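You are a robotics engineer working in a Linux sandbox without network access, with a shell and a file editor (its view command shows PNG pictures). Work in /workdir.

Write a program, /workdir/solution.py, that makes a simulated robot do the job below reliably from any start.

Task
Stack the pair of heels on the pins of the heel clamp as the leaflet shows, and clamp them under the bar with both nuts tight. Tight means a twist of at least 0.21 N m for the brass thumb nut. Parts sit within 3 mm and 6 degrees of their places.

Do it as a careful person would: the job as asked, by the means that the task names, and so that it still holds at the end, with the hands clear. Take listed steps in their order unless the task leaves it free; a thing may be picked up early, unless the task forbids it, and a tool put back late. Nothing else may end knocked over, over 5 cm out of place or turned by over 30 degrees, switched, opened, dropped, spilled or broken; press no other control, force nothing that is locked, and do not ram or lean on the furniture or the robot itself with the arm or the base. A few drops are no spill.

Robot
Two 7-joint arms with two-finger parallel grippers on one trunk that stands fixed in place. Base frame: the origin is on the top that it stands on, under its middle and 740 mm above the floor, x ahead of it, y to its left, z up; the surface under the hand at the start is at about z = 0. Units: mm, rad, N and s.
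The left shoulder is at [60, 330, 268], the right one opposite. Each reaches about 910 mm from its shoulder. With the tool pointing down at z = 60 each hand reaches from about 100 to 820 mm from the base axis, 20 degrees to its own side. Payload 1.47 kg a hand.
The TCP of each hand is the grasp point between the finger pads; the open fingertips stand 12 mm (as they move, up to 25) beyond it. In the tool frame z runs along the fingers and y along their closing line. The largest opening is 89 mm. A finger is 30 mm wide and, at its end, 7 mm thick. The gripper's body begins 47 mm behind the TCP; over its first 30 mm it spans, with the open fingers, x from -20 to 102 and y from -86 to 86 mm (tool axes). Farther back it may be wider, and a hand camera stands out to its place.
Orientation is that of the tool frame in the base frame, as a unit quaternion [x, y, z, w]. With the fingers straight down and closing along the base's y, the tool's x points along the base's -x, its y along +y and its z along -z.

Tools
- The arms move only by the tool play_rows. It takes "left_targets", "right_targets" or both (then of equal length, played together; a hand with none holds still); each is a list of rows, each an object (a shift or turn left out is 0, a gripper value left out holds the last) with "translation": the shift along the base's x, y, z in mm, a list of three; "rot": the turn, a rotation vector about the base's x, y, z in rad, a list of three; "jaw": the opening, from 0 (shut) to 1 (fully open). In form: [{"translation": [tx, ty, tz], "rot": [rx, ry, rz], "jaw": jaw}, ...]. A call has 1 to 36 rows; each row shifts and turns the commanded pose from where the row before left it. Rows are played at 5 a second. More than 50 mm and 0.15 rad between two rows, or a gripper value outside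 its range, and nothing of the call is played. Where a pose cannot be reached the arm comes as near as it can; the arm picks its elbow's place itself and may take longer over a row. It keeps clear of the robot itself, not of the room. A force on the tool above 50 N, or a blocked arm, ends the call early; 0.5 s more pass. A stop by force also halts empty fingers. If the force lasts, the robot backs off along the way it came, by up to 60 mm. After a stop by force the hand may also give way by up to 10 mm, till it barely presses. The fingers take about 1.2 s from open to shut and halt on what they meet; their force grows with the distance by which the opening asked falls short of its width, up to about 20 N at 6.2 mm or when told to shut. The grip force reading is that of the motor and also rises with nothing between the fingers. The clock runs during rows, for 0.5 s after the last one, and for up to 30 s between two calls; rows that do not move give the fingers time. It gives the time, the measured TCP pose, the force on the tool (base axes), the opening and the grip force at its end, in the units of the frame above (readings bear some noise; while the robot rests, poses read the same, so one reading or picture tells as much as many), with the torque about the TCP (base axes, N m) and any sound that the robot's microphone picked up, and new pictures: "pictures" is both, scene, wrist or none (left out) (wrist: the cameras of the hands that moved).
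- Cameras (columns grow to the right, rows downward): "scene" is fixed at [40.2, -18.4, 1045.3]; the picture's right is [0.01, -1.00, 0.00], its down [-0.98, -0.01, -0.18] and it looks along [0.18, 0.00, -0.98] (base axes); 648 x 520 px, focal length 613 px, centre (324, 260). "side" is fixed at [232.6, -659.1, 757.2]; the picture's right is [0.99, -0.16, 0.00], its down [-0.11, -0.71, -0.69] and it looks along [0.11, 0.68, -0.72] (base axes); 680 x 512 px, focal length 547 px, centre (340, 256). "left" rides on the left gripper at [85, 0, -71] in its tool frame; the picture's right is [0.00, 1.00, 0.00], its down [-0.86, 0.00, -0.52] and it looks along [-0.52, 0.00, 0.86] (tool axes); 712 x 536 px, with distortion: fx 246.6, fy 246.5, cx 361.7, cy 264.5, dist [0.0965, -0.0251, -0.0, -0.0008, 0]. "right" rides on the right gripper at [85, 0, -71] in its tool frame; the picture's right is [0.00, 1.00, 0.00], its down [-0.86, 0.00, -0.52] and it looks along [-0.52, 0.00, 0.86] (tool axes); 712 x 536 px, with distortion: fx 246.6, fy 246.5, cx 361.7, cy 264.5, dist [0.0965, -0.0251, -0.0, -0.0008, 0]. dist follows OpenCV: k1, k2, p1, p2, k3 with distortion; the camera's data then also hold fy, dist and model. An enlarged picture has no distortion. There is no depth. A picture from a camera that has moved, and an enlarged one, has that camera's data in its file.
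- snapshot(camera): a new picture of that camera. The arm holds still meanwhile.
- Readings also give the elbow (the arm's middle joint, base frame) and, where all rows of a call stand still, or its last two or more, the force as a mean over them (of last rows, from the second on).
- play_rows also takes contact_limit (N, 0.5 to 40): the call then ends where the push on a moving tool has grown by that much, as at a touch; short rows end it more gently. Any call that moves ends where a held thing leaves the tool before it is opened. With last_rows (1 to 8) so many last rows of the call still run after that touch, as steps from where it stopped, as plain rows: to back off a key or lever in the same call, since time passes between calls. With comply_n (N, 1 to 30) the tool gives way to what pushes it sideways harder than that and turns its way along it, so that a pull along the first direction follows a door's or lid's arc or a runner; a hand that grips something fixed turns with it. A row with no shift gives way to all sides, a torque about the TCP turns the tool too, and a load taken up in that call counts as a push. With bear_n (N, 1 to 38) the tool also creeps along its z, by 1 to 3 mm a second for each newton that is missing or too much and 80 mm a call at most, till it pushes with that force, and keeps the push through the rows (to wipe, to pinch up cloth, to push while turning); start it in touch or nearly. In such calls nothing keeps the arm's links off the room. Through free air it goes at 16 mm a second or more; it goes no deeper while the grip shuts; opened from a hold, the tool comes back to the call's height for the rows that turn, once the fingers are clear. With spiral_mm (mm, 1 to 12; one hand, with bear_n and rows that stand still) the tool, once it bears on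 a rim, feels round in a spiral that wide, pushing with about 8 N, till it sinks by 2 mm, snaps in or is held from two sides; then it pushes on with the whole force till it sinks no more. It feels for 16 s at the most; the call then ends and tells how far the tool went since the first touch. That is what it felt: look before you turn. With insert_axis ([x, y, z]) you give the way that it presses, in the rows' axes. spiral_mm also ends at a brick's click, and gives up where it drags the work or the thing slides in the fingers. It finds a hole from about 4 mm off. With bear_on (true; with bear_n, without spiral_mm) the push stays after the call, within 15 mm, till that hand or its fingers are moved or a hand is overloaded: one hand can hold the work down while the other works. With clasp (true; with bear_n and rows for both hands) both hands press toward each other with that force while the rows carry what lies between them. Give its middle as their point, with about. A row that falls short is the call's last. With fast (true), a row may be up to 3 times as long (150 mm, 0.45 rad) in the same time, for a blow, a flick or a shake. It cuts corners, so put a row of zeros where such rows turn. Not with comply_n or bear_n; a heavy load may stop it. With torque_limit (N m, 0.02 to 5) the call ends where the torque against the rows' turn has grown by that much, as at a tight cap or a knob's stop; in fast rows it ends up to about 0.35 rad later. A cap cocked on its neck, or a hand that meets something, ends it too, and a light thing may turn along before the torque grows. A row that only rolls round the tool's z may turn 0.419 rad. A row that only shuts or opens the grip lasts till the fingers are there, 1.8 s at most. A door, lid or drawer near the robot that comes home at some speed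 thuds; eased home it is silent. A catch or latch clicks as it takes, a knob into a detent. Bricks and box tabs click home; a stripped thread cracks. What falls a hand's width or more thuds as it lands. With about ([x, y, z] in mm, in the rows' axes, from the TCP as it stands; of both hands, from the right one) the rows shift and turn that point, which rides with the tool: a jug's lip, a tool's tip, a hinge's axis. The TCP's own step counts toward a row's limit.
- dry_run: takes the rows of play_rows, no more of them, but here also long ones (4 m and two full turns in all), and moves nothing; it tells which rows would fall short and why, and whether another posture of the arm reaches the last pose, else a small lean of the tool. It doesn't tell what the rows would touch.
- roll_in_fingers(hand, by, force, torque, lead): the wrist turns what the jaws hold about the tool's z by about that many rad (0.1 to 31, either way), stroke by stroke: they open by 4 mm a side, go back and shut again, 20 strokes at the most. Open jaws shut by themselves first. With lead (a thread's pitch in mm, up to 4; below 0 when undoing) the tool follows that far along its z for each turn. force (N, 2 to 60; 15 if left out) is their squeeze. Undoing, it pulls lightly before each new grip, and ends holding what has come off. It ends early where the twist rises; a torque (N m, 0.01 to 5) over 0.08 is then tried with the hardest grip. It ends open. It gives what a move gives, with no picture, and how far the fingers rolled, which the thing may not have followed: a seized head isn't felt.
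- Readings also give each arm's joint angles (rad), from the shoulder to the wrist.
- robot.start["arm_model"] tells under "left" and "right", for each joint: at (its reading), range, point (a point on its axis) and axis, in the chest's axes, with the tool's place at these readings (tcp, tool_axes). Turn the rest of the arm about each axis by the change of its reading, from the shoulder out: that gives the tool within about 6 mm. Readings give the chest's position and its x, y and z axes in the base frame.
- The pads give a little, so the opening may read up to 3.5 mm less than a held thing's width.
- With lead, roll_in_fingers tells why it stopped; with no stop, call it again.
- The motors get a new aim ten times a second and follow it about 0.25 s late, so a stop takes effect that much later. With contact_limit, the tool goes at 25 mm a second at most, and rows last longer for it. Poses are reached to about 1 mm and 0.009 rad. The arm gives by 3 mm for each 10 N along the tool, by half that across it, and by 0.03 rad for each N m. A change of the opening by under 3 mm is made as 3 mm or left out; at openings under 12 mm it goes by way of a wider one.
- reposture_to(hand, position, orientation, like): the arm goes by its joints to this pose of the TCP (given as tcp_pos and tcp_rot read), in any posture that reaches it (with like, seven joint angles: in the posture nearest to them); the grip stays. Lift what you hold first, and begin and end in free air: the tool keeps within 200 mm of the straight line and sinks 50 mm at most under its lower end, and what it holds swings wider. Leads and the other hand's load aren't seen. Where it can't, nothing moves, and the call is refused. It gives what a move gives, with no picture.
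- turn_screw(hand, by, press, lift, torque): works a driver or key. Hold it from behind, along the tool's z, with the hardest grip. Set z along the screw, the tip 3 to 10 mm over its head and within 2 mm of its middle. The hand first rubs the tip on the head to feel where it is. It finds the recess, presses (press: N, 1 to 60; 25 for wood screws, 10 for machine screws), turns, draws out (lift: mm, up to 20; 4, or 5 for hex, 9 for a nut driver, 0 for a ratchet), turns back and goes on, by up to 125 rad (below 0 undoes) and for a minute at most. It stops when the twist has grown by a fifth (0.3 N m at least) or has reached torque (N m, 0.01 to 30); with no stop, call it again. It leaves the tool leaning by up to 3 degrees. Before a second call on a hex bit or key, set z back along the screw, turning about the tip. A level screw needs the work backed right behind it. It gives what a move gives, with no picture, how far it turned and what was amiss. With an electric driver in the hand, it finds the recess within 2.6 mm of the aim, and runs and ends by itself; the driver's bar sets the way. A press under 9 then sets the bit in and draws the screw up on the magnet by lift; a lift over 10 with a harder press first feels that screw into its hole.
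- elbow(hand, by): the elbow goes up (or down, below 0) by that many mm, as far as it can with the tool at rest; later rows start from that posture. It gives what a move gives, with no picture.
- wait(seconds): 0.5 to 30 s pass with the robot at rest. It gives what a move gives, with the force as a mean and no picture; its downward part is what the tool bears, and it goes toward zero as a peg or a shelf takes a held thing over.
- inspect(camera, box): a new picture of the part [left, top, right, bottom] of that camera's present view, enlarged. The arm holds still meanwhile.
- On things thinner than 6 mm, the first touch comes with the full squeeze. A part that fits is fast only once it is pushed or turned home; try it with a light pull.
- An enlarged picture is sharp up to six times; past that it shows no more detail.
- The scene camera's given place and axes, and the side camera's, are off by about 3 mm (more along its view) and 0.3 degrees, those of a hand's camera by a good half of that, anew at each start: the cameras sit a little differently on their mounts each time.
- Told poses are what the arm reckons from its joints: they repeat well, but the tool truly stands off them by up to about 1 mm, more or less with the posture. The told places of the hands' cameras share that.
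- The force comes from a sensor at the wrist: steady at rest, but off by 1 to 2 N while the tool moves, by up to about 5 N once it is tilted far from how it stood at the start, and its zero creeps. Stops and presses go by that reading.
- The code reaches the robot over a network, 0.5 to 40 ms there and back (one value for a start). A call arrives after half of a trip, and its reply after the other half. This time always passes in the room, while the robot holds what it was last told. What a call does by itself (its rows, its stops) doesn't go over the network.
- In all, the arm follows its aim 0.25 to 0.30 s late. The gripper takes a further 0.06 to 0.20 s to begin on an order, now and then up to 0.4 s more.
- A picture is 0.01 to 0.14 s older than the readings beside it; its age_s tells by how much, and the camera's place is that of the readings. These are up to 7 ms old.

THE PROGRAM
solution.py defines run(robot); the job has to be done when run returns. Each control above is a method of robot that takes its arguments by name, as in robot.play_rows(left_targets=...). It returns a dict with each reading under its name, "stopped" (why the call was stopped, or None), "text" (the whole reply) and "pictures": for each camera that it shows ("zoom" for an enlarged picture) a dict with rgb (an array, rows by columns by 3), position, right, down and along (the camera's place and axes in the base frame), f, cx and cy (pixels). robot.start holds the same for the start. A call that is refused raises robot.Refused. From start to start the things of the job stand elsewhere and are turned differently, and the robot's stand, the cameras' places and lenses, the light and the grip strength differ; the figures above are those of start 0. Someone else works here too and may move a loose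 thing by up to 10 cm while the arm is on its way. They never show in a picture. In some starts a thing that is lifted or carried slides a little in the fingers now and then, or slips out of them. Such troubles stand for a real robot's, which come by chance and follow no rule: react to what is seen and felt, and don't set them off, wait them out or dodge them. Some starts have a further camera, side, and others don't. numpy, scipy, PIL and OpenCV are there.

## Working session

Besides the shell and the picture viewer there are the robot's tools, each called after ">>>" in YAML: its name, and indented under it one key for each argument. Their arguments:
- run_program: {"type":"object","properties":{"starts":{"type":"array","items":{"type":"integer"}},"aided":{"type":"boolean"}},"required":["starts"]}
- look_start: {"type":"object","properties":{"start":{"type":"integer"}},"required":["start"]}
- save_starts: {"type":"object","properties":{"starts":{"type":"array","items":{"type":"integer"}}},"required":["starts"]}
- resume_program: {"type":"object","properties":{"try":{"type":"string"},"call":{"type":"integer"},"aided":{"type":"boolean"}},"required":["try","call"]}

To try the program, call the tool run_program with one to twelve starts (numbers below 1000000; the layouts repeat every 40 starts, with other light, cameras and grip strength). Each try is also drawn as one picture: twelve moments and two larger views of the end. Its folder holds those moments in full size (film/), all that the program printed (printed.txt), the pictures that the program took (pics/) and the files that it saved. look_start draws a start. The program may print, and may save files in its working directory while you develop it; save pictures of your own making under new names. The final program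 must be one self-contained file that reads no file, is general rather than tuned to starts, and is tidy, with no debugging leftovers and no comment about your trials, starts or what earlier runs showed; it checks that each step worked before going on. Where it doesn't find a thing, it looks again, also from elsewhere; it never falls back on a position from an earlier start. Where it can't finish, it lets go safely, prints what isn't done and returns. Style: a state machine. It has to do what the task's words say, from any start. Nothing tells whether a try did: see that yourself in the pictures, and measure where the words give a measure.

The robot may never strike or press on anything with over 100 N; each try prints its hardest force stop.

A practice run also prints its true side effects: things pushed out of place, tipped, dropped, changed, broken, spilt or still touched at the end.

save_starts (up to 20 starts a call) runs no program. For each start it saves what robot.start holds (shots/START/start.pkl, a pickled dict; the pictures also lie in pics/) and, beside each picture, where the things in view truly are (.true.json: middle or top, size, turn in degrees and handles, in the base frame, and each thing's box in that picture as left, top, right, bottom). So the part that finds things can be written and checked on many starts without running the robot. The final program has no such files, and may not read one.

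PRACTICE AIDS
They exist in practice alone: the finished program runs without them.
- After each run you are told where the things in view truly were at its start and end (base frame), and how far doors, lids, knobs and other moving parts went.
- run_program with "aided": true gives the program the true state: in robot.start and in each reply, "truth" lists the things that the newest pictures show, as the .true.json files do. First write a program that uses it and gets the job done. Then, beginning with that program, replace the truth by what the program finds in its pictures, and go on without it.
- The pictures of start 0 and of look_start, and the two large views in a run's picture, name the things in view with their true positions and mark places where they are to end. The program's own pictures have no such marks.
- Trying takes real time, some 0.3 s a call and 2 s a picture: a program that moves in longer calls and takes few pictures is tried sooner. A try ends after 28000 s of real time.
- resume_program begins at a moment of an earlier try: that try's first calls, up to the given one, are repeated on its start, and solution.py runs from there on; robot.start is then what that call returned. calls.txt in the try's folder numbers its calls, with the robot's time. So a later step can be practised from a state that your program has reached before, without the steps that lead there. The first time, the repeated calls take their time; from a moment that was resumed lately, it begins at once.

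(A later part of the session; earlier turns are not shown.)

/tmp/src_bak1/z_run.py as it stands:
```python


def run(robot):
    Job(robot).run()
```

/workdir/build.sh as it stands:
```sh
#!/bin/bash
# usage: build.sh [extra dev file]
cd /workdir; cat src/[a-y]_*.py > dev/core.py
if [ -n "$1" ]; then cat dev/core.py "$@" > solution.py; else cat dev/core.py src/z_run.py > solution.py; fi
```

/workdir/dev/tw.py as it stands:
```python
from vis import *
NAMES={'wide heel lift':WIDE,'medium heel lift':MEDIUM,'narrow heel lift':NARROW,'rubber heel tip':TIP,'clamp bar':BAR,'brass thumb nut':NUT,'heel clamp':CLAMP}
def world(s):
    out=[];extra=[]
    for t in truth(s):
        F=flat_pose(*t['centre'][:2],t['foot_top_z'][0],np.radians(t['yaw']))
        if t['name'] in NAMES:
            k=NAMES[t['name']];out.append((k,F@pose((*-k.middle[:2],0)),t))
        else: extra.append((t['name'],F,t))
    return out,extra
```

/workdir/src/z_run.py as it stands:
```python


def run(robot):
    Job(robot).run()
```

```bash
cd /workdir && cat runs/026_start130/log.txt | cut -c1-210; grep -B3 -A2 "== tighten c352" runs/023_start130/log.txt | cut -c1-200; grep -A14 "== tighten c352" runs/023_start130/log.txt | tail -3 | cut -c1-200
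```

```text
== engage c470 t874.2 cpu3 thumb nut 
   c471 t879.5 repo r   -> [351.5, -274.7, 144.1] F[0.1, -0.1, -0.4] T[0.02, 0.02, 0.01] o36.7 g0.1 
   c472 t880.2 play r n1 d[0. 0. 0.] r[0. 0. 0.] jaw37  -> [351.4, -274.7, 144.0] F[0.0, -0.1, -0.4] T[0.02, 0.0, 0.01] o36.7 g0.0 
   fit thumb nut v[1] [ 350.28 -275.59   57.04    4.72    0.39] sup0.81 seen1.00 moved[-1.22 -0.96  1.03] 4.7
   c474 t881.5 play r n2 d[ -1.22  -0.89 -39.33] r[-0.1 -0.1  0.2]  -> [350.5, -275.3, 104.4] F[0.3, -0.3, -0.2] T[0.06, 0.03, 0.01] o36.7 g0.1 
   fit thumb nut v[2] [ 350.56 -275.32   56.68    4.83    0.39] sup0.85 seen1.00 moved[ 0.27  0.27 -0.36] 4.8
   c476 t884.2 play r n9 d[  0.27   0.27 -20.36] r[-0.  0.  0.] {'contact_limit': 5.0} -> [350.3, -275.3, 83.8] F[0.1, -0.2, -0.3] T[0.05, 0.01, 0.01] o36.7 g0.0 
   fit thumb nut v[3] [ 350.53 -275.17   56.98    4.77    0.38] sup0.83 seen1.00 moved[-0.02  0.16  0.3 ] 4.8
yaw0 [ 350.53 -275.17   56.98    4.77    0.38]
   c478 t885.3 play r n1 d[-0.02  0.16  0.3 ] r[0. 0. 0.]  -> [350.4, -275.3, 84.0] F[0.0, -0.2, -0.2] T[0.04, -0.01, 0.01] o36.7 g0.1 
   c479 t887.1 play r n6 d[0. 0. 0.] r[0. 0. 0.]  -> [350.4, -275.3, 84.0] F[0.1, -0.2, -0.2] T[0.04, 0.01, 0.01] o36.7 g0.0 
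   c480 t888.9 play r n6 d[0. 0. 0.] r[0. 0. 0.]  -> [350.4, -275.3, 84.0] F[0.1, -0.1, -0.2] T[0.03, 0.01, 0.01] o36.7 g0.0 
   c481 t890.6 play r n6 d[0. 0. 0.] r[0. 0. 0.]  -> [350.4, -275.3, 84.0] F[0.1, -0.2, -0.2] T[0.03, 0.0, 0.01] o36.7 g0.0 
   c482 t892.6 wait r  {'seconds': 1.5} -> [350.4, -275.3, 84.0] F[0.1, -0.1, -0.2] T[0.03, 0.0, 0.01] o36.7 g0.0 
wait [0.03, 0.0, 0.01]
   c483 t894.7 wait r  {'seconds': 1.5} -> [350.4, -275.3, 84.0] F[0.0, -0.2, -0.2] T[0.03, -0.01, 0.01] o36.7 g0.2 
wait [0.03, -0.01, 0.01]
   c484 t896.7 wait r  {'seconds': 1.5} -> [350.4, -275.3, 84.0] F[0.1, -0.1, -0.1] T[0.03, 0.0, 0.01] o36.7 g0.2 
wait [0.03, 0.0, 0.01]
   c485 t898.3 play r n1 d[0. 0. 0.] r[0. 0. 0.] jaw0  -> [350.5, -275.2, 84.1] F[0.6, 0.6, -0.2] T[0.06, 0.01, -0.08] o28.1 g20.1 
   c486 t900.2 play r n7 d[ 0.    0.   -0.01] r[-0. -0. -2.]  -> [350.5, -275.1, 84.0] F[0.4, -0.1, -0.2] T[0.03, 0.04, 0.02] o27.5 g20.1 
   c487 t902.2 play r n7 d[ 0.    0.   -0.01] r[-0. -0. -2.]  -> [350.4, -275.1, 84.0] F[-0.8, -0.9, 1.2] T[-0.01, 0.07, 0.14] o27.5 g20.0 
   c488 t904.1 play r n7 d[ 0.    0.   -0.01] r[-0. -0. -2.]  -> [350.4, -275.0, 84.0] F[0.1, 0.1, -0.1] T[-0.02, 0.0, 0.33] o28.1 g19.2 
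   c489 t906.1 play r n7 d[ 0.    0.   -0.01] r[-0. -0. -2.]  -> [350.3, -274.9, 84.0] F[0.6, -0.6, -0.2] T[0.0, 0.13, 0.22] o28.4 g20.2 
   c490 t908.0 play r n7 d[ 0.    0.   -0.01] r[-0. -0. -2.]  -> [350.3, -274.8, 84.0] F[-0.4, 0.3, -0.1] T[0.03, 0.04, 0.22] o28.4 g20.3 
   c491 t910.0 play r n7 d[ 0.    0.   -0.01] r[-0. -0. -2.]  -> [350.3, -274.5, 83.6] F[-0.8, -0.8, 0.9] T[0.0, 0.03, 0.22] o28.8 g20.2 
   c492 t911.1 play r n1 d[0. 0. 0.] r[0. 0. 0.] jaw37  -> [350.3, -274.5, 83.6] F[0.2, -0.2, -0.3] T[0.05, 0.01, 0.01] o36.7 g0.0 
   fit thumb nut v[4] [ 350.55 -274.93   56.74   32.86    0.36] sup0.85 seen1.00 moved[ 0.02  0.24 -0.24] 32.9
yaw1 [ 350.55 -274.93   56.74   32.86    0.36]
   c350 t624.9 play r n1 d[0.49 0.62 0.06] r[ 0.  -0.1  0.5]  -> [351.3, -273.1, 84.0] F[0.1, -0.2, -0.3] T[0.03, 0.0, 0.0] o36.7 g0.2 
   c351 t626.0 play r n1 d[0. 0. 0.] r[0. 0. 0.] jaw0  -> [350.3, -273.3, 83.9] F[-2.1, -0.8, 0.5] T[0.02, 0.1, -0.01] o27.5 g20.0 
   c352 t627.0 play r n36 d[ 0.    0.   -0.57] r[  -0.    -0.  -164.7] {'torque_limit': 0.12} -> [350.4, -273.4, 83.9] F[0.8, 1.1, -0.2] T[-0.04, 0.12, -0.06] o27.5 g20.1 stopped in row 3 (right hand)
== tighten c352 t627.0 cpu133 thumb nut 
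   c353 t628.0 play r n2 d[-0.    0.   -0.01] r[ 0. -0. -2.]  -> [350.4, -273.4, 83.9] F[1.1, 0.0, -0.2] T[-0.04, 0.11, 0.16] o27.5 g19.4 
   c354 t628.9 play r n2 d[-0.    0.   -0.01] r[-0.  0. -2.]  -> [350.5, -273.4, 83.9] F[0.1, -0.6, -0.1] T[0.02, 0.02, 0.11] o27.5 g20.5 
   c364 t638.5 play r n2 d[ 0.    0.   -0.01] r[-0.  0. -2.]  -> [351.2, -273.6, 83.9] F[2.4, 2.1, -0.2] T[0.05, 0.0, 0.27] o28.8 g19.9 
   c365 t639.6 play r n1 d[0. 0. 0.] r[0. 0. 0.] jaw37  -> [350.3, -273.0, 83.8] F[0.1, 0.0, -0.2] T[-0.01, 0.01, 0.0] o36.7 g0.1 
   c366 t641.0 play r n3 d[ 0.    0.   34.56] r[0. 0. 0.]  -> [350.4, -274.0, 118.6] F[0.2, 0.1, -0.5] T[-0.01, 0.01, 0.0] o36.7 g0.2 
```

```bash
cd /workdir && ./build.sh dev/rec.py src/z_run.py && (timeout 1500 python3 dev/t8.py 0 > /tmp/p0.txt 2>&1 & timeout 1500 python3 dev/t8.py 1 > /tmp/p1.txt 2>&1; wait); cat /tmp/p0.txt /tmp/p1.txt | sort -n | grep 'NONE\|ASIDE\|rror' | sed 's/ [lr]0.[07]\/[0-3].[0-9]\b/ ./g; s/  */ /g' | cut -c1-300; cat /tmp/p0.txt /tmp/p1.txt | wc -l
```

```text
Still running in the background as job /tmp/bash_jobs.1000/38b10ace3a68 (pid 7901).
```

```bash
cat /tmp/bash_jobs.1000/38b10ace3a68/stdout
```

```text
6 . . . l1.5/1.9 . l5.7/7.7ASIDE[174. 419.]>[ 299. 405. 8. -123. 0.] . l2.2/3.7 . . r1.2/1.6 . (21s)
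7 . . . . . . . . r5.5/7.9ASIDE[ 373. -325.]>[300. 250. 8. -44. 0.] . . . (14s)
8 . . . . . . r0.9/4.0 . . . r0.3/1.0ASIDE[ 343. -397.]>[ 340. -395. 1. 66. 0.] . (24s)
9 . r0.9/2.5 . . . r3.7/4.5 r4.5/5.8 . . . r0.0/7.2ASIDE[ 443. -593.]>[ 374. -578. 15. 16. 49.] . (54s)
11 . . . . . . r0.9/1.9 r6.7/9.2ASIDE[ 156. -396.]>[ 280. -439. 8. 2. 0.] . . r1.2/2.5 . (33s)
13 . . . . . . . . . . r0.0/7.1ASIDE[ 445. -600.]>[ 374. -570. 15. 27. 49.] . (58s)
14 l3.7/5.9 . . . . . r1.5/2.6 l6.0/9.1ASIDE[ 160. -302.]>[ 300. 9. 8. -168. 0.] . . . . (58s)
16 . l5.7/8.2ASIDE[108. -23.]>[317. 72. 8. -97. 0.] . . . . l1.6/3.1 r1.5/4.7 . . . . (64s)
19 . . . . . . r5.2/6.7 . . . r1.6/6.5ASIDE[ 401. -383.]>[ 379. -344. 4. 76. 29.] . (56s)
22 . . . . . . . . . . l0.0/3.9ASIDE[ 431. -228.]>[ 377. -236. 11. 44. 20.] . (42s)
23 . . . . . . . . . . l1.6/3.3ASIDE[ 408. -156.]>[ 380. -150. 0. 94. 0.] . (44s)
25 r1.5/3.2 . . . . . r0.9/2.1 r6.7/11.5ASIDE[ 154. -409.]>[ 280. -430. 8. 3. 0.] . . . r1.2/2.0 (40s)
31 . . . . . . . . r1.5/2.1 . r0.7/4.7ASIDE[ 323. -239.]>[ 320. -293. 11. 79. 20.] . (84s)
38 . . . . . . r1.5/2.6 . . . r0.5/1.1ASIDE[ 155. -571.]>[ 180. -571. 0. -163. 0.] . (33s)
40
```

>>> run_program:
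  starts: [161,162,164,169,171,173,174,176,179,182,185,194]

```text
start 161: the program ran to its end; ended at 881 s after 486 calls; force stops 0; side effects: none; picture: runs/027_start161/film.png
truly, at the start (base frame, mm): heel clamp middle [197.0, -153.0, 32.0], turned 162.0 degrees; wide heel lift middle [173.0, 6.0, 12.0], turned -93.0 degrees; wide heel lift middle [375.0, 135.0, 12.0], turned 153.0 degrees; medium heel lift middle [389.0, 22.0, 12.0], turned 96.0 degrees; medium heel lift middle [266.0, 93.0, 12.0], turned -6.0 degrees; narrow heel lift middle [282.0, 18.0, 12.0], turned -87.0 degrees; narrow heel lift middle [194.0, 110.0, 12.0], turned -83.0 degrees; rubber heel tip middle [195.0, -363.0, 12.0], turned 138.0 degrees; rubber heel tip middle [342.0, -487.0, 12.0], turned 127.0 degrees; clamp bar middle [168.0, -497.0, 13.0], turned -8.0 degrees; brass thumb nut middle [412.0, -489.0, 17.0], turned -77.0 degrees; brass thumb nut middle [406.0, -404.0, 17.0], turned -135.0 degrees; heel leaflet middle [544.0, -196.0, 133.0], turned -91.0 degrees; lift board middle [283.0, 63.0, 4.0], turned -90.0 degrees; clamp parts board middle [293.0, -430.0, 4.0], turned -90.0 degrees; yellow cloth middle [357.0, -679.0, 16.0], its own corners [[312.0, -683.0, 19.0], [338.0, -794.0, 1.0], [311.0, -631.0, 11.0], [391.0, -608.0, 5.0]], 23% lying open
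truly, at the end (base frame, mm): heel clamp middle [197.0, -154.0, 32.0], turned 162.0 degrees; wide heel lift middle [237.0, -171.0, 18.0], turned 162.0 degrees; wide heel lift middle [154.0, -144.0, 18.0], turned 162.0 degrees; medium heel lift middle [238.0, -170.0, 26.0], turned 162.0 degrees; medium heel lift middle [155.0, -143.0, 26.0], turned 162.0 degrees; narrow heel lift middle [155.0, -141.0, 34.0], turned 162.0 degrees; narrow heel lift middle [239.0, -168.0, 34.0], turned 162.0 degrees; rubber heel tip middle [239.0, -167.0, 42.0], turned 162.0 degrees; rubber heel tip middle [155.0, -140.0, 42.0], turned 162.0 degrees; clamp bar middle [197.0, -153.0, 51.0], turned 162.0 degrees; brass thumb nut middle [97.0, -122.0, 65.0], turned -14.0 degrees; brass thumb nut middle [297.0, -186.0, 65.0], turned -138.0 degrees
A nut is tight, with a twist of 0.35 N m.
A nut is tight, with a twist of 0.38 N m.
The heels are stacked and clamped.

start 162: the program ran to its end; ended at 1043 s after 710 calls; force stops 0; side effects: none; picture: runs/027_start162/film.png
truly, at the start (base frame, mm): heel clamp middle [286.0, -352.0, 32.0], turned -11.0 degrees; wide heel lift middle [164.0, -227.0, 4.0], turned -23.0 degrees; wide heel lift middle [388.0, -60.0, 12.0], turned -88.0 degrees; medium heel lift middle [386.0, -152.0, 12.0], turned -96.0 degrees; medium heel lift middle [299.0, -59.0, 12.0], turned -99.0 degrees; narrow heel lift middle [296.0, -151.0, 12.0], turned -88.0 degrees; narrow heel lift middle [209.0, -57.0, 12.0], turned -84.0 degrees; rubber heel tip middle [68.0, -576.0, 4.0], turned 176.0 degrees; rubber heel tip middle [274.0, -562.0, 12.0], turned -95.0 degrees; clamp bar middle [296.0, -644.0, 13.0], turned 0.0 degrees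; brass thumb nut middle [348.0, -515.0, 9.0], turned 21.0 degrees; brass thumb nut middle [421.0, -601.0, 17.0], turned -173.0 degrees; lift board middle [298.0, -105.0, 4.0], turned -91.0 degrees; heel leaflet middle [548.0, -292.0, 133.0], turned -89.0 degrees; clamp parts board middle [296.0, -599.0, 4.0], turned -90.0 degrees
truly, at the end (base frame, mm): heel clamp middle [286.0, -351.0, 32.0], turned -12.0 degrees; wide heel lift middle [244.0, -338.0, 18.0], turned -13.0 degrees; wide heel lift middle [330.0, -357.0, 18.0], turned -12.0 degrees; medium heel lift middle [330.0, -358.0, 26.0], turned -12.0 degrees; medium heel lift middle [244.0, -339.0, 26.0], turned -12.0 degrees; narrow heel lift middle [330.0, -360.0, 34.0], turned -12.0 degrees; narrow heel lift middle [243.0, -341.0, 34.0], turned -12.0 degrees; rubber heel tip middle [243.0, -342.0, 42.0], turned -12.0 degrees; rubber heel tip middle [329.0, -361.0, 42.0], turned -13.0 degrees; clamp bar middle [286.0, -351.0, 51.0], turned -13.0 degrees; brass thumb nut middle [389.0, -373.0, 65.0], turned -8.0 degrees; brass thumb nut middle [184.0, -328.0, 65.0], turned 84.0 degrees; heel leaflet middle [548.0, -292.0, 133.0], turned -89.0 degrees
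Setback: the medium lift is not where it was.
A nut is tight, with a twist of 0.36 N m.
A nut is tight, with a twist of 0.34 N m.
The heels are stacked and clamped.

start 164: the program ran to its end; ended at 1033 s after 562 calls; force stops 0; side effects: none; picture: runs/027_start164/film.png
truly, at the start (base frame, mm): heel clamp middle [197.0, -286.0, 32.0], turned 100.0 degrees; wide heel lift middle [206.0, -86.0, 12.0], turned -83.0 degrees; wide heel lift middle [377.0, 36.0, 12.0], turned 153.0 degrees; medium heel lift middle [405.0, -63.0, 12.0], turned -3.0 degrees; medium heel lift middle [293.0, 6.0, 12.0], turned -98.0 degrees; narrow heel lift middle [308.0, -89.0, 12.0], turned -16.0 degrees; narrow heel lift middle [172.0, 11.0, 12.0], turned 90.0 degrees; rubber heel tip middle [106.0, -495.0, 4.0], turned 127.0 degrees; rubber heel tip middle [284.0, -479.0, 12.0], turned -160.0 degrees; clamp bar middle [321.0, -587.0, 13.0], turned -177.0 degrees; brass thumb nut middle [347.0, -515.0, 17.0], turned -94.0 degrees; brass thumb nut middle [401.0, -493.0, 17.0], turned -90.0 degrees; lift board middle [293.0, -40.0, 4.0], turned -90.0 degrees; heel leaflet middle [543.0, -290.0, 133.0], turned -90.0 degrees; yellow cloth middle [357.0, -779.0, 16.0], its own corners [[312.0, -783.0, 19.0], [338.0, -894.0, 1.0], [311.0, -731.0, 11.0], [391.0, -708.0, 5.0]], 23% lying open; clamp parts board middle [293.0, -530.0, 4.0], turned -90.0 degrees
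truly, at the end (base frame, mm): heel clamp middle [197.0, -286.0, 32.0], turned 100.0 degrees; wide heel lift middle [186.0, -243.0, 18.0], turned 100.0 degrees; wide heel lift middle [200.0, -330.0, 18.0], turned 100.0 degrees; medium heel lift middle [202.0, -330.0, 26.0], turned 100.0 degrees; medium heel lift middle [187.0, -243.0, 26.0], turned 100.0 degrees; narrow heel lift middle [203.0, -330.0, 34.0], turned 100.0 degrees; narrow heel lift middle [189.0, -243.0, 34.0], turned 100.0 degrees; rubber heel tip middle [204.0, -329.0, 42.0], turned 100.0 degrees; rubber heel tip middle [189.0, -243.0, 42.0], turned 100.0 degrees; clamp bar middle [197.0, -285.0, 51.0], turned 100.0 degrees; brass thumb nut middle [119.0, -150.0, 9.0], turned -86.0 degrees; brass thumb nut middle [401.0, -493.0, 17.0], turned -90.0 degrees; heel leaflet middle [543.0, -290.0, 133.0], turned -90.0 degrees
Setback: the medium lift is not where it was.
Setback: the rubber tip is not where it was let go.
Setback: reposture_to was refused: it found no way there; nothing moved.
Setback: the thumb nut is not where it was let go.
Setback: the thumb nut is not where it was let go.
Setback: the thumb nut is not where it was.
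Setback: the thumb nut is not where it was.
Setback: the thumb nut is not where it was.
Setback: the thumb nut is not where it was.
Setback: the thumb nut is not where it was.
Setback: the thumb nut is not where it was.
Setback: the thumb nut is not where it was.
Setback: the thumb nut is not where it was.
Setback: the thumb nut is not where it was.
Not done: 2 x thumb nut.

start 169: the program ran to its end; ended at 1103 s after 730 calls; force stops 0; side effects: none; picture: runs/027_start169/film.png
truly, at the start (base frame, mm): heel clamp middle [295.0, -311.0, 32.0], turned -2.0 degrees; wide heel lift middle [237.0, -191.0, 4.0], turned -123.0 degrees; wide heel lift middle [426.0, 33.0, 10.0], turned -64.0 degrees; medium heel lift middle [384.0, -89.0, 12.0], turned -94.0 degrees; medium heel lift middle [271.0, 33.0, 12.0], turned -138.0 degrees; narrow heel lift middle [295.0, -90.0, 12.0], turned -86.0 degrees; narrow heel lift middle [166.0, -7.0, 11.0], turned 69.0 degrees; rubber heel tip middle [154.0, -419.0, 4.0], turned -60.0 degrees; rubber heel tip middle [265.0, -514.0, 12.0], turned 19.0 degrees; clamp bar middle [167.0, -598.0, 13.0], turned -10.0 degrees; brass thumb nut middle [444.0, -592.0, 14.0], turned 99.0 degrees; brass thumb nut middle [410.0, -541.0, 17.0], turned 172.0 degrees; heel leaflet middle [545.0, -297.0, 133.0], turned -90.0 degrees; lift board middle [295.0, -44.0, 4.0], turned -89.0 degrees; clamp parts board middle [293.0, -530.0, 4.0], turned -90.0 degrees; yellow cloth middle [357.0, -779.0, 16.0], its own corners [[312.0, -783.0, 19.0], [338.0, -894.0, 1.0], [311.0, -731.0, 11.0], [391.0, -708.0, 5.0]], 23% lying open
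truly, at the end (base frame, mm): heel clamp middle [295.0, -311.0, 32.0], turned -3.0 degrees; wide heel lift middle [251.0, -305.0, 18.0], turned -2.0 degrees; wide heel lift middle [339.0, -309.0, 18.0], turned -3.0 degrees; medium heel lift middle [339.0, -310.0, 26.0], turned -3.0 degrees; medium heel lift middle [251.0, -307.0, 26.0], turned -3.0 degrees; narrow heel lift middle [250.0, -308.0, 34.0], turned -2.0 degrees; narrow heel lift middle [339.0, -312.0, 34.0], turned -2.0 degrees; rubber heel tip middle [251.0, -309.0, 42.0], turned -3.0 degrees; rubber heel tip middle [338.0, -313.0, 42.0], turned -3.0 degrees; clamp bar middle [295.0, -310.0, 51.0], turned 177.0 degrees; brass thumb nut middle [190.0, -306.0, 65.0], turned -85.0 degrees; brass thumb nut middle [400.0, -315.0, 65.0], turned 131.0 degrees; heel leaflet middle [545.0, -297.0, 133.0], turned -90.0 degrees
Setback: the narrow lift is not where it was.
Setback: the bar does not lie as it seemed to.
A nut is tight, with a twist of 0.37 N m.
A nut is tight, with a twist of 0.33 N m.
The heels are stacked and clamped.

start 171: the program ran to its end; ended at 414 s after 214 calls; force stops 0; side effects: none; picture: runs/027_start171/film.png
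truly, at the start (base frame, mm): heel clamp middle [246.0, -173.0, 32.0], turned -6.0 degrees; wide heel lift middle [165.0, -57.0, 12.0], turned 99.0 degrees; wide heel lift middle [376.0, 63.0, 12.0], turned -78.0 degrees; medium heel lift middle [381.0, -36.0, 12.0], turned -95.0 degrees; medium heel lift middle [293.0, 56.0, 12.0], turned -98.0 degrees; narrow heel lift middle [302.0, -54.0, 12.0], turned 161.0 degrees; narrow heel lift middle [178.0, 67.0, 12.0], turned -89.0 degrees; rubber heel tip middle [156.0, -396.0, 9.0], turned 48.0 degrees; rubber heel tip middle [255.0, -434.0, 12.0], turned -100.0 degrees; clamp bar middle [205.0, -555.0, 13.0], turned -163.0 degrees; brass thumb nut middle [379.0, -398.0, 9.0], turned 26.0 degrees; brass thumb nut middle [387.0, -488.0, 17.0], turned -179.0 degrees; lift board middle [293.0, 10.0, 4.0], turned -90.0 degrees; clamp parts board middle [287.0, -483.0, 4.0], turned -89.0 degrees; heel leaflet middle [543.0, -279.0, 133.0], turned -89.0 degrees; yellow cloth middle [356.0, -729.0, 16.0], its own corners [[312.0, -733.0, 19.0], [338.0, -844.0, 1.0], [311.0, -681.0, 11.0], [391.0, -658.0, 5.0]], 23% lying open
truly, at the end (base frame, mm): heel clamp middle [246.0, -173.0, 32.0], turned -6.0 degrees; wide heel lift middle [290.0, -174.0, 18.0], turned -6.0 degrees; wide heel lift middle [203.0, -164.0, 18.0], turned -6.0 degrees; medium heel lift middle [202.0, -166.0, 26.0], turned -6.0 degrees; medium heel lift middle [289.0, -175.0, 26.0], turned -6.0 degrees; narrow heel lift middle [202.0, -168.0, 34.0], turned -6.0 degrees; narrow heel lift middle [289.0, -176.0, 34.0], turned -6.0 degrees; rubber heel tip middle [156.0, -396.0, 9.0], turned 48.0 degrees; rubber heel tip middle [289.0, -178.0,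 42.0], turned -6.0 degrees; clamp bar middle [205.0, -555.0, 13.0], turned -163.0 degrees; brass thumb nut middle [379.0, -398.0, 9.0], turned 26.0 degrees; brass thumb nut middle [387.0, -488.0, 17.0], turned -179.0 degrees; heel leaflet middle [543.0, -279.0, 133.0], turned -89.0 degrees
Setback: there is no clear way for the right arm.
Setback: there is no clear way for the right arm.
Setback: there is no clear way for the right arm.
Setback: there is no clear way for the right arm.
Setback: there is no clear way for the right arm.
Setback: there is no clear way for the right arm.
Setback: there is no clear way for the right arm.
Setback: there is no clear way for the right arm.
Setback: there is no clear way for the right arm.
Setback: there is no clear way for the right arm.
Setback: there is no clear way for the right arm.
Not done: 1 x rubber tip, 1 x bar, 2 x thumb nut.

start 173: the program ran to its end; ended at 1096 s after 636 calls; force stops 0; side effects: none; picture: runs/027_start173/film.png
truly, at the start (base frame, mm): heel clamp middle [222.0, -299.0, 32.0], turned 68.0 degrees; wide heel lift middle [184.0, -111.0, 12.0], turned -63.0 degrees; wide heel lift middle [379.0, 38.0, 12.0], turned 113.0 degrees; medium heel lift middle [403.0, -99.0, 12.0], turned -167.0 degrees; medium heel lift middle [293.0, 6.0, 12.0], turned -98.0 degrees; narrow heel lift middle [292.0, -86.0, 12.0], turned -87.0 degrees; narrow heel lift middle [198.0, 24.0, 12.0], turned -8.0 degrees; rubber heel tip middle [102.0, -480.0, 4.0], turned 116.0 degrees; rubber heel tip middle [271.0, -493.0, 12.0], turned -95.0 degrees; clamp bar middle [242.0, -603.0, 13.0], turned 8.0 degrees; brass thumb nut middle [341.0, -493.0, 17.0], turned -90.0 degrees; brass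 thumb nut middle [445.0, -600.0, 14.0], turned -88.0 degrees; lift board middle [293.0, -40.0, 4.0], turned -90.0 degrees; heel leaflet middle [543.0, -290.0, 133.0], turned -90.0 degrees; yellow cloth middle [357.0, -779.0, 16.0], its own corners [[312.0, -783.0, 19.0], [338.0, -894.0, 1.0], [311.0, -731.0, 11.0], [391.0, -708.0, 5.0]], 23% lying open
truly, at the end (base frame, mm): heel clamp middle [222.0, -298.0, 32.0], turned 68.0 degrees; wide heel lift middle [202.0, -338.0, 18.0], turned 68.0 degrees; wide heel lift middle [236.0, -256.0, 18.0], turned 68.0 degrees; medium heel lift middle [203.0, -339.0, 26.0], turned 68.0 degrees; medium heel lift middle [237.0, -257.0, 26.0], turned 68.0 degrees; narrow heel lift middle [204.0, -338.0, 34.0], turned 67.0 degrees; narrow heel lift middle [238.0, -258.0, 34.0], turned 68.0 degrees; rubber heel tip middle [205.0, -339.0, 42.0], turned 68.0 degrees; rubber heel tip middle [239.0, -258.0, 42.0], turned 68.0 degrees; clamp bar middle [222.0, -299.0, 51.0], turned 68.0 degrees; brass thumb nut middle [262.0, -201.0, 65.0], turned -53.0 degrees; brass thumb nut middle [182.0, -396.0, 65.0], turned 41.0 degrees; heel leaflet middle [543.0, -290.0, 133.0], turned -90.0 degrees
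Setback: the left arm was stopped on its way (stopped (left hand): the held thing left the tool; the commanded pose is now the measured one).
A nut is tight, with a twist of 0.43 N m.
A nut is tight, with a twist of 0.41 N m.
The heels are stacked and clamped.

start 174: the program ran to its end; ended at 206 s after 112 calls; force stops 0; side effects: none; picture: runs/027_start174/film.png
truly, at the start (base frame, mm): heel clamp middle [204.0, -195.0, 32.0], turned -174.0 degrees; wide heel lift middle [147.0, -1.0, 11.0], turned 52.0 degrees; wide heel lift middle [400.0, 74.0, 12.0], turned 85.0 degrees; medium heel lift middle [367.0, 1.0, 12.0], turned -103.0 degrees; medium heel lift middle [292.0, 103.0, 12.0], turned -106.0 degrees; narrow heel lift middle [285.0, 31.0, 12.0], turned -91.0 degrees; narrow heel lift middle [172.0, 159.0, 12.0], turned -102.0 degrees; rubber heel tip middle [160.0, -302.0, 4.0], turned -168.0 degrees; rubber heel tip middle [266.0, -405.0, 12.0], turned -95.0 degrees; clamp bar middle [223.0, -486.0, 13.0], turned -171.0 degrees; brass thumb nut middle [335.0, -386.0, 17.0], turned -159.0 degrees; brass thumb nut middle [387.0, -473.0, 17.0], turned 62.0 degrees; heel leaflet middle [544.0, -191.0, 133.0], turned -92.0 degrees; lift board middle [286.0, 58.0, 4.0], turned -98.0 degrees; clamp parts board middle [288.0, -443.0, 4.0], turned -90.0 degrees; yellow cloth middle [356.0, -679.0, 16.0], its own corners [[312.0, -683.0, 19.0], [338.0, -794.0, 1.0], [311.0, -631.0, 11.0], [391.0, -608.0, 5.0]], 23% lying open
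truly, at the end (base frame, mm): heel clamp middle [204.0, -195.0, 32.0], turned -174.0 degrees; wide heel lift middle [160.0, -204.0, 18.0], turned -174.0 degrees; wide heel lift middle [247.0, -194.0, 18.0], turned -174.0 degrees; medium heel lift middle [367.0, 1.0, 12.0], turned -103.0 degrees; medium heel lift middle [361.0, 105.0, 12.0], turned -106.0 degrees; narrow heel lift middle [285.0, 31.0, 12.0], turned -91.0 degrees; narrow heel lift middle [171.0, 159.0, 12.0], turned -101.0 degrees; rubber heel tip middle [160.0, -302.0, 4.0], turned -168.0 degrees; rubber heel tip middle [266.0, -405.0, 12.0], turned -95.0 degrees; clamp bar middle [223.0, -486.0, 13.0], turned -171.0 degrees; brass thumb nut middle [335.0, -386.0, 17.0], turned -159.0 degrees; brass thumb nut middle [387.0, -473.0, 17.0], turned 62.0 degrees
Setback: there is no clear way for the left arm.
Setback: there is no clear way for the left arm.
Setback: there is no clear way for the left arm.
Setback: there is no clear way for the left arm.
Setback: there is no clear way for the left arm.
Setback: there is no clear way for the left arm.
Setback: there is no clear way for the left arm.
Setback: there is no clear way for the left arm.
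Setback: there is no clear way for the left arm.
Setback: there is no clear way for the left arm.
Setback: there is no clear way for the left arm.
Not done: 2 x medium lift, 2 x narrow lift, 2 x rubber tip, 1 x bar, 2 x thumb nut.

start 176: the program ran to its end; ended at 1041 s after 636 calls; force stops 0; side effects: none; picture: runs/027_start176/film.png
truly, at the start (base frame, mm): heel clamp middle [221.0, -215.0, 32.0], turned 178.0 degrees; wide heel lift middle [108.0, -23.0, 10.0], turned -97.0 degrees; wide heel lift middle [343.0, 63.0, 12.0], turned -158.0 degrees; medium heel lift middle [323.0, -22.0, 12.0], turned 22.0 degrees; medium heel lift middle [232.0, 69.0, 12.0], turned -91.0 degrees; narrow heel lift middle [242.0, -22.0, 12.0], turned -80.0 degrees; narrow heel lift middle [120.0, 74.0, 12.0], turned 145.0 degrees; rubber heel tip middle [48.0, -447.0, 4.0], turned 41.0 degrees; rubber heel tip middle [186.0, -414.0, 12.0], turned 12.0 degrees; clamp bar middle [308.0, -537.0, 13.0], turned -168.0 degrees; brass thumb nut middle [277.0, -438.0, 17.0], turned 133.0 degrees; brass thumb nut middle [347.0, -433.0, 17.0], turned -95.0 degrees; heel leaflet middle [494.0, -248.0, 133.0], turned -91.0 degrees; yellow cloth middle [307.0, -729.0, 16.0], its own corners [[262.0, -733.0, 19.0], [288.0, -844.0, 1.0], [261.0, -681.0, 11.0], [341.0, -658.0, 5.0]], 23% lying open; lift board middle [238.0, 24.0, 4.0], turned -83.0 degrees; clamp parts board middle [236.0, -461.0, 4.0], turned -95.0 degrees
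truly, at the end (base frame, mm): heel clamp middle [221.0, -215.0, 32.0], turned 178.0 degrees; wide heel lift middle [264.0, -221.0, 18.0], turned 178.0 degrees; wide heel lift middle [176.0, -218.0, 18.0], turned 178.0 degrees; medium heel lift middle [265.0, -220.0, 26.0], turned 178.0 degrees; medium heel lift middle [177.0, -216.0, 26.0], turned 178.0 degrees; narrow heel lift middle [177.0, -214.0, 34.0], turned 178.0 degrees; narrow heel lift middle [265.0, -217.0, 34.0], turned 178.0 degrees; rubber heel tip middle [265.0, -217.0, 42.0], turned 178.0 degrees; rubber heel tip middle [177.0, -214.0, 42.0], turned 178.0 degrees; clamp bar middle [221.0, -215.0, 51.0], turned -3.0 degrees; brass thumb nut middle [116.0, -211.0, 65.0], turned 121.0 degrees; brass thumb nut middle [326.0, -219.0, 65.0], turned 33.0 degrees; heel leaflet middle [494.0, -248.0, 133.0], turned -91.0 degrees
Setback: the rubber tip is not where it was.
A nut is tight, with a twist of 0.37 N m.
A nut is tight, with a twist of 0.34 N m.
The heels are stacked and clamped.

start 179: the program ran to its end; ended at 343 s after 242 calls; force stops 0; side effects: none; picture: runs/027_start179/film.png
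truly, at the start (base frame, mm): heel clamp middle [286.0, -209.0, 32.0], turned -3.0 degrees; wide heel lift middle [221.0, -75.0, 12.0], turned 111.0 degrees; wide heel lift middle [405.0, 37.0, 12.0], turned 118.0 degrees; medium heel lift middle [390.0, -49.0, 12.0], turned -93.0 degrees; medium heel lift middle [300.0, 40.0, 12.0], turned -96.0 degrees; narrow heel lift middle [301.0, -52.0, 12.0], turned -85.0 degrees; narrow heel lift middle [210.0, 38.0, 12.0], turned -81.0 degrees; rubber heel tip middle [95.0, -428.0, 4.0], turned -158.0 degrees; rubber heel tip middle [271.0, -443.0, 12.0], turned -95.0 degrees; clamp bar middle [359.0, -522.0, 13.0], turned 10.0 degrees; brass thumb nut middle [401.0, -384.0, 14.0], turned -7.0 degrees; brass thumb nut middle [401.0, -443.0, 17.0], turned -90.0 degrees; heel leaflet middle [543.0, -240.0, 133.0], turned -90.0 degrees; lift board middle [301.0, -6.0, 4.0], turned -88.0 degrees; clamp parts board middle [293.0, -480.0, 4.0], turned -90.0 degrees; yellow cloth middle [356.0, -729.0, 16.0], its own corners [[312.0, -733.0, 19.0], [338.0, -844.0, 1.0], [311.0, -681.0, 11.0], [391.0, -658.0, 5.0]], 23% lying open
truly, at the end (base frame, mm): heel clamp middle [286.0, -209.0, 32.0], turned -3.0 degrees; wide heel lift middle [243.0, -203.0, 18.0], turned -3.0 degrees; wide heel lift middle [331.0, -207.0, 18.0], turned -3.0 degrees; medium heel lift middle [242.0, -204.0, 26.0], turned -2.0 degrees; medium heel lift middle [330.0, -208.0, 26.0], turned -2.0 degrees; narrow heel lift middle [242.0, -206.0, 34.0], turned -3.0 degrees; narrow heel lift middle [330.0, -210.0, 34.0], turned -3.0 degrees; rubber heel tip middle [242.0, -207.0, 42.0], turned -1.0 degrees; rubber heel tip middle [329.0, -211.0,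 42.0], turned -3.0 degrees; clamp bar middle [359.0, -522.0, 13.0], turned 10.0 degrees; brass thumb nut middle [401.0, -384.0, 14.0], turned -7.0 degrees; brass thumb nut middle [401.0, -443.0, 17.0], turned -90.0 degrees; heel leaflet middle [543.0, -240.0, 133.0], turned -90.0 degrees
Setback: the rubber tip is not where it was.
Setback: the rubber tip cannot be put on as it is held.
Impasse: there is no place for the rubber tip.
Not done: 1 x rubber tip, 1 x bar, 2 x thumb nut.

start 182: the program ran to its end; ended at 920 s after 514 calls; force stops 0; side effects: none; picture: runs/027_start182/film.png
truly, at the start (base frame, mm): heel clamp middle [201.0, 3.0, 32.0], turned 55.0 degrees; wide heel lift middle [193.0, 192.0, 12.0], turned -6.0 degrees; wide heel lift middle [377.0, 314.0, 12.0], turned -85.0 degrees; medium heel lift middle [374.0, 211.0, 12.0], turned 124.0 degrees; medium heel lift middle [288.0, 312.0, 12.0], turned -96.0 degrees; narrow heel lift middle [289.0, 220.0, 12.0], turned -85.0 degrees; narrow heel lift middle [198.0, 310.0, 12.0], turned -81.0 degrees; rubber heel tip middle [185.0, -217.0, 12.0], turned 151.0 degrees; rubber heel tip middle [271.0, -193.0, 12.0], turned -95.0 degrees; clamp bar middle [293.0, -275.0, 13.0], turned 0.0 degrees; brass thumb nut middle [390.0, -161.0, 17.0], turned 117.0 degrees; brass thumb nut middle [432.0, -229.0, 12.0], turned 155.0 degrees; lift board middle [289.0, 266.0, 4.0], turned -88.0 degrees; heel leaflet middle [545.0, 24.0, 133.0], turned -90.0 degrees; clamp parts board middle [293.0, -230.0, 4.0], turned -90.0 degrees
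truly, at the end (base frame, mm): heel clamp middle [202.0, 3.0, 32.0], turned 55.0 degrees; wide heel lift middle [174.0, -31.0, 18.0], turned 55.0 degrees; wide heel lift middle [225.0, 41.0, 18.0], turned 55.0 degrees; medium heel lift middle [175.0, -32.0, 26.0], turned 56.0 degrees; medium heel lift middle [225.0, 40.0, 26.0], turned 55.0 degrees; narrow heel lift middle [176.0, -33.0, 34.0], turned 56.0 degrees; narrow heel lift middle [227.0, 39.0, 34.0], turned 55.0 degrees; rubber heel tip middle [177.0, -34.0, 42.0], turned 55.0 degrees; rubber heel tip middle [227.0, 39.0, 42.0], turned 55.0 degrees; clamp bar middle [203.0, 3.0, 51.0], turned 55.0 degrees; brass thumb nut middle [262.0, 89.0, 65.0], turned 153.0 degrees; brass thumb nut middle [142.0, -83.0, 65.0], turned -151.0 degrees
Setback: the wide lift is not where it was.
A nut is tight, with a twist of 0.35 N m.
A nut is tight, with a twist of 0.38 N m.
The heels are stacked and clamped.

start 185: the program ran to its end; ended at 316 s after 203 calls; force stops 0; side effects: none; picture: runs/027_start185/film.png
truly, at the start (base frame, mm): heel clamp middle [252.0, -205.0, 32.0], turned -41.0 degrees; wide heel lift middle [154.0, 43.0, 9.0], turned 37.0 degrees; wide heel lift middle [383.0, 106.0, 12.0], turned -87.0 degrees; medium heel lift middle [381.0, 14.0, 12.0], turned -95.0 degrees; medium heel lift middle [293.0, 106.0, 12.0], turned -98.0 degrees; narrow heel lift middle [305.0, -5.0, 12.0], turned 133.0 degrees; narrow heel lift middle [193.0, 142.0, 12.0], turned -91.0 degrees; rubber heel tip middle [154.0, -409.0, 10.0], turned 3.0 degrees; rubber heel tip middle [271.0, -393.0, 12.0], turned -95.0 degrees; clamp bar middle [412.0, -491.0, 13.0], turned 17.0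 degrees; brass thumb nut middle [414.0, -356.0, 17.0], turned 3.0 degrees; brass thumb nut middle [196.0, -489.0, 17.0], turned 36.0 degrees; heel leaflet middle [543.0, -190.0, 133.0], turned -90.0 degrees; lift board middle [293.0, 60.0, 4.0], turned -90.0 degrees; yellow cloth middle [356.0, -679.0, 16.0], its own corners [[312.0, -683.0, 19.0], [338.0, -794.0, 1.0], [311.0, -631.0, 11.0], [391.0, -608.0, 5.0]], 23% lying open; clamp parts board middle [293.0, -430.0, 4.0], turned -90.0 degrees
truly, at the end (base frame, mm): heel clamp middle [252.0, -205.0, 32.0], turned -41.0 degrees; wide heel lift middle [288.0, -231.0, 18.0], turned -40.0 degrees; wide heel lift middle [220.0, -174.0, 18.0], turned -40.0 degrees; medium heel lift middle [220.0, -175.0, 26.0], turned -41.0 degrees; medium heel lift middle [287.0, -232.0, 26.0], turned -40.0 degrees; narrow heel lift middle [218.0, -175.0, 34.0], turned -41.0 degrees; narrow heel lift middle [286.0, -233.0, 34.0], turned -40.0 degrees; rubber heel tip middle [154.0, -409.0, 10.0], turned 3.0 degrees; rubber heel tip middle [284.0, -234.0, 42.0], turned -40.0 degrees; clamp bar middle [412.0, -491.0, 13.0], turned 17.0 degrees; brass thumb nut middle [414.0, -356.0, 17.0], turned 3.0 degrees; brass thumb nut middle [196.0, -489.0, 17.0], turned 36.0 degrees
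Setback: there is no clear way for the right arm.
Setback: there is no clear way for the right arm.
Setback: there is no clear way for the right arm.
Setback: there is no clear way for the right arm.
Setback: there is no clear way for the right arm.
Setback: there is no clear way for the right arm.
Setback: there is no clear way for the right arm.
Setback: there is no clear way for the right arm.
Setback: there is no clear way for the right arm.
Setback: there is no clear way for the right arm.
Setback: there is no clear way for the right arm.
Not done: 1 x rubber tip, 1 x bar, 2 x thumb nut.

start 194: the program ran to its end; ended at 1107 s after 754 calls; force stops 0; side effects: none; picture: runs/027_start194/film.png
truly, at the start (base frame, mm): heel clamp middle [272.0, -316.0, 32.0], turned 165.0 degrees; wide heel lift middle [221.0, -130.0, 12.0], turned -56.0 degrees; wide heel lift middle [428.0, 17.0, 10.0], turned 74.0 degrees; medium heel lift middle [387.0, -75.0, 12.0], turned -92.0 degrees; medium heel lift middle [295.0, 12.0, 12.0], turned -95.0 degrees; narrow heel lift middle [298.0, -79.0, 12.0], turned -84.0 degrees; narrow heel lift middle [205.0, 8.0, 12.0], turned -80.0 degrees; rubber heel tip middle [68.0, -510.0, 4.0], turned 170.0 degrees; rubber heel tip middle [283.0, -491.0, 12.0], turned 75.0 degrees; clamp bar middle [299.0, -561.0, 13.0], turned 4.0 degrees; brass thumb nut middle [341.0, -476.0, 17.0], turned -86.0 degrees; brass thumb nut middle [385.0, -466.0, 17.0], turned 8.0 degrees; heel leaflet middle [549.0, -363.0, 133.0], turned -90.0 degrees; lift board middle [297.0, -34.0, 4.0], turned -87.0 degrees; clamp parts board middle [296.0, -516.0, 4.0], turned -86.0 degrees
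truly, at the end (base frame, mm): heel clamp middle [271.0, -316.0, 32.0], turned 165.0 degrees; wide heel lift middle [313.0, -331.0, 18.0], turned 165.0 degrees; wide heel lift middle [228.0, -308.0, 18.0], turned 165.0 degrees; medium heel lift middle [314.0, -330.0, 26.0], turned 165.0 degrees; medium heel lift middle [229.0, -307.0, 26.0], turned 165.0 degrees; narrow heel lift middle [314.0, -328.0, 34.0], turned 165.0 degrees; narrow heel lift middle [229.0, -305.0, 34.0], turned 165.0 degrees; rubber heel tip middle [230.0, -304.0, 42.0], turned 165.0 degrees; rubber heel tip middle [314.0, -327.0, 42.0], turned 164.0 degrees; clamp bar middle [272.0, -316.0, 51.0], turned -16.0 degrees; brass thumb nut middle [170.0, -288.0, 65.0], turned -129.0 degrees; brass thumb nut middle [373.0, -344.0, 65.0], turned -101.0 degrees; heel leaflet middle [549.0, -363.0, 133.0], turned -90.0 degrees
Setback: the wide lift cannot be put on as it is held.
Setback: the rubber tip does not lie as it seemed to.
A nut is tight, with a twist of 0.36 N m.
A nut is tight, with a twist of 0.36 N m.
The heels are stacked and clamped.
```

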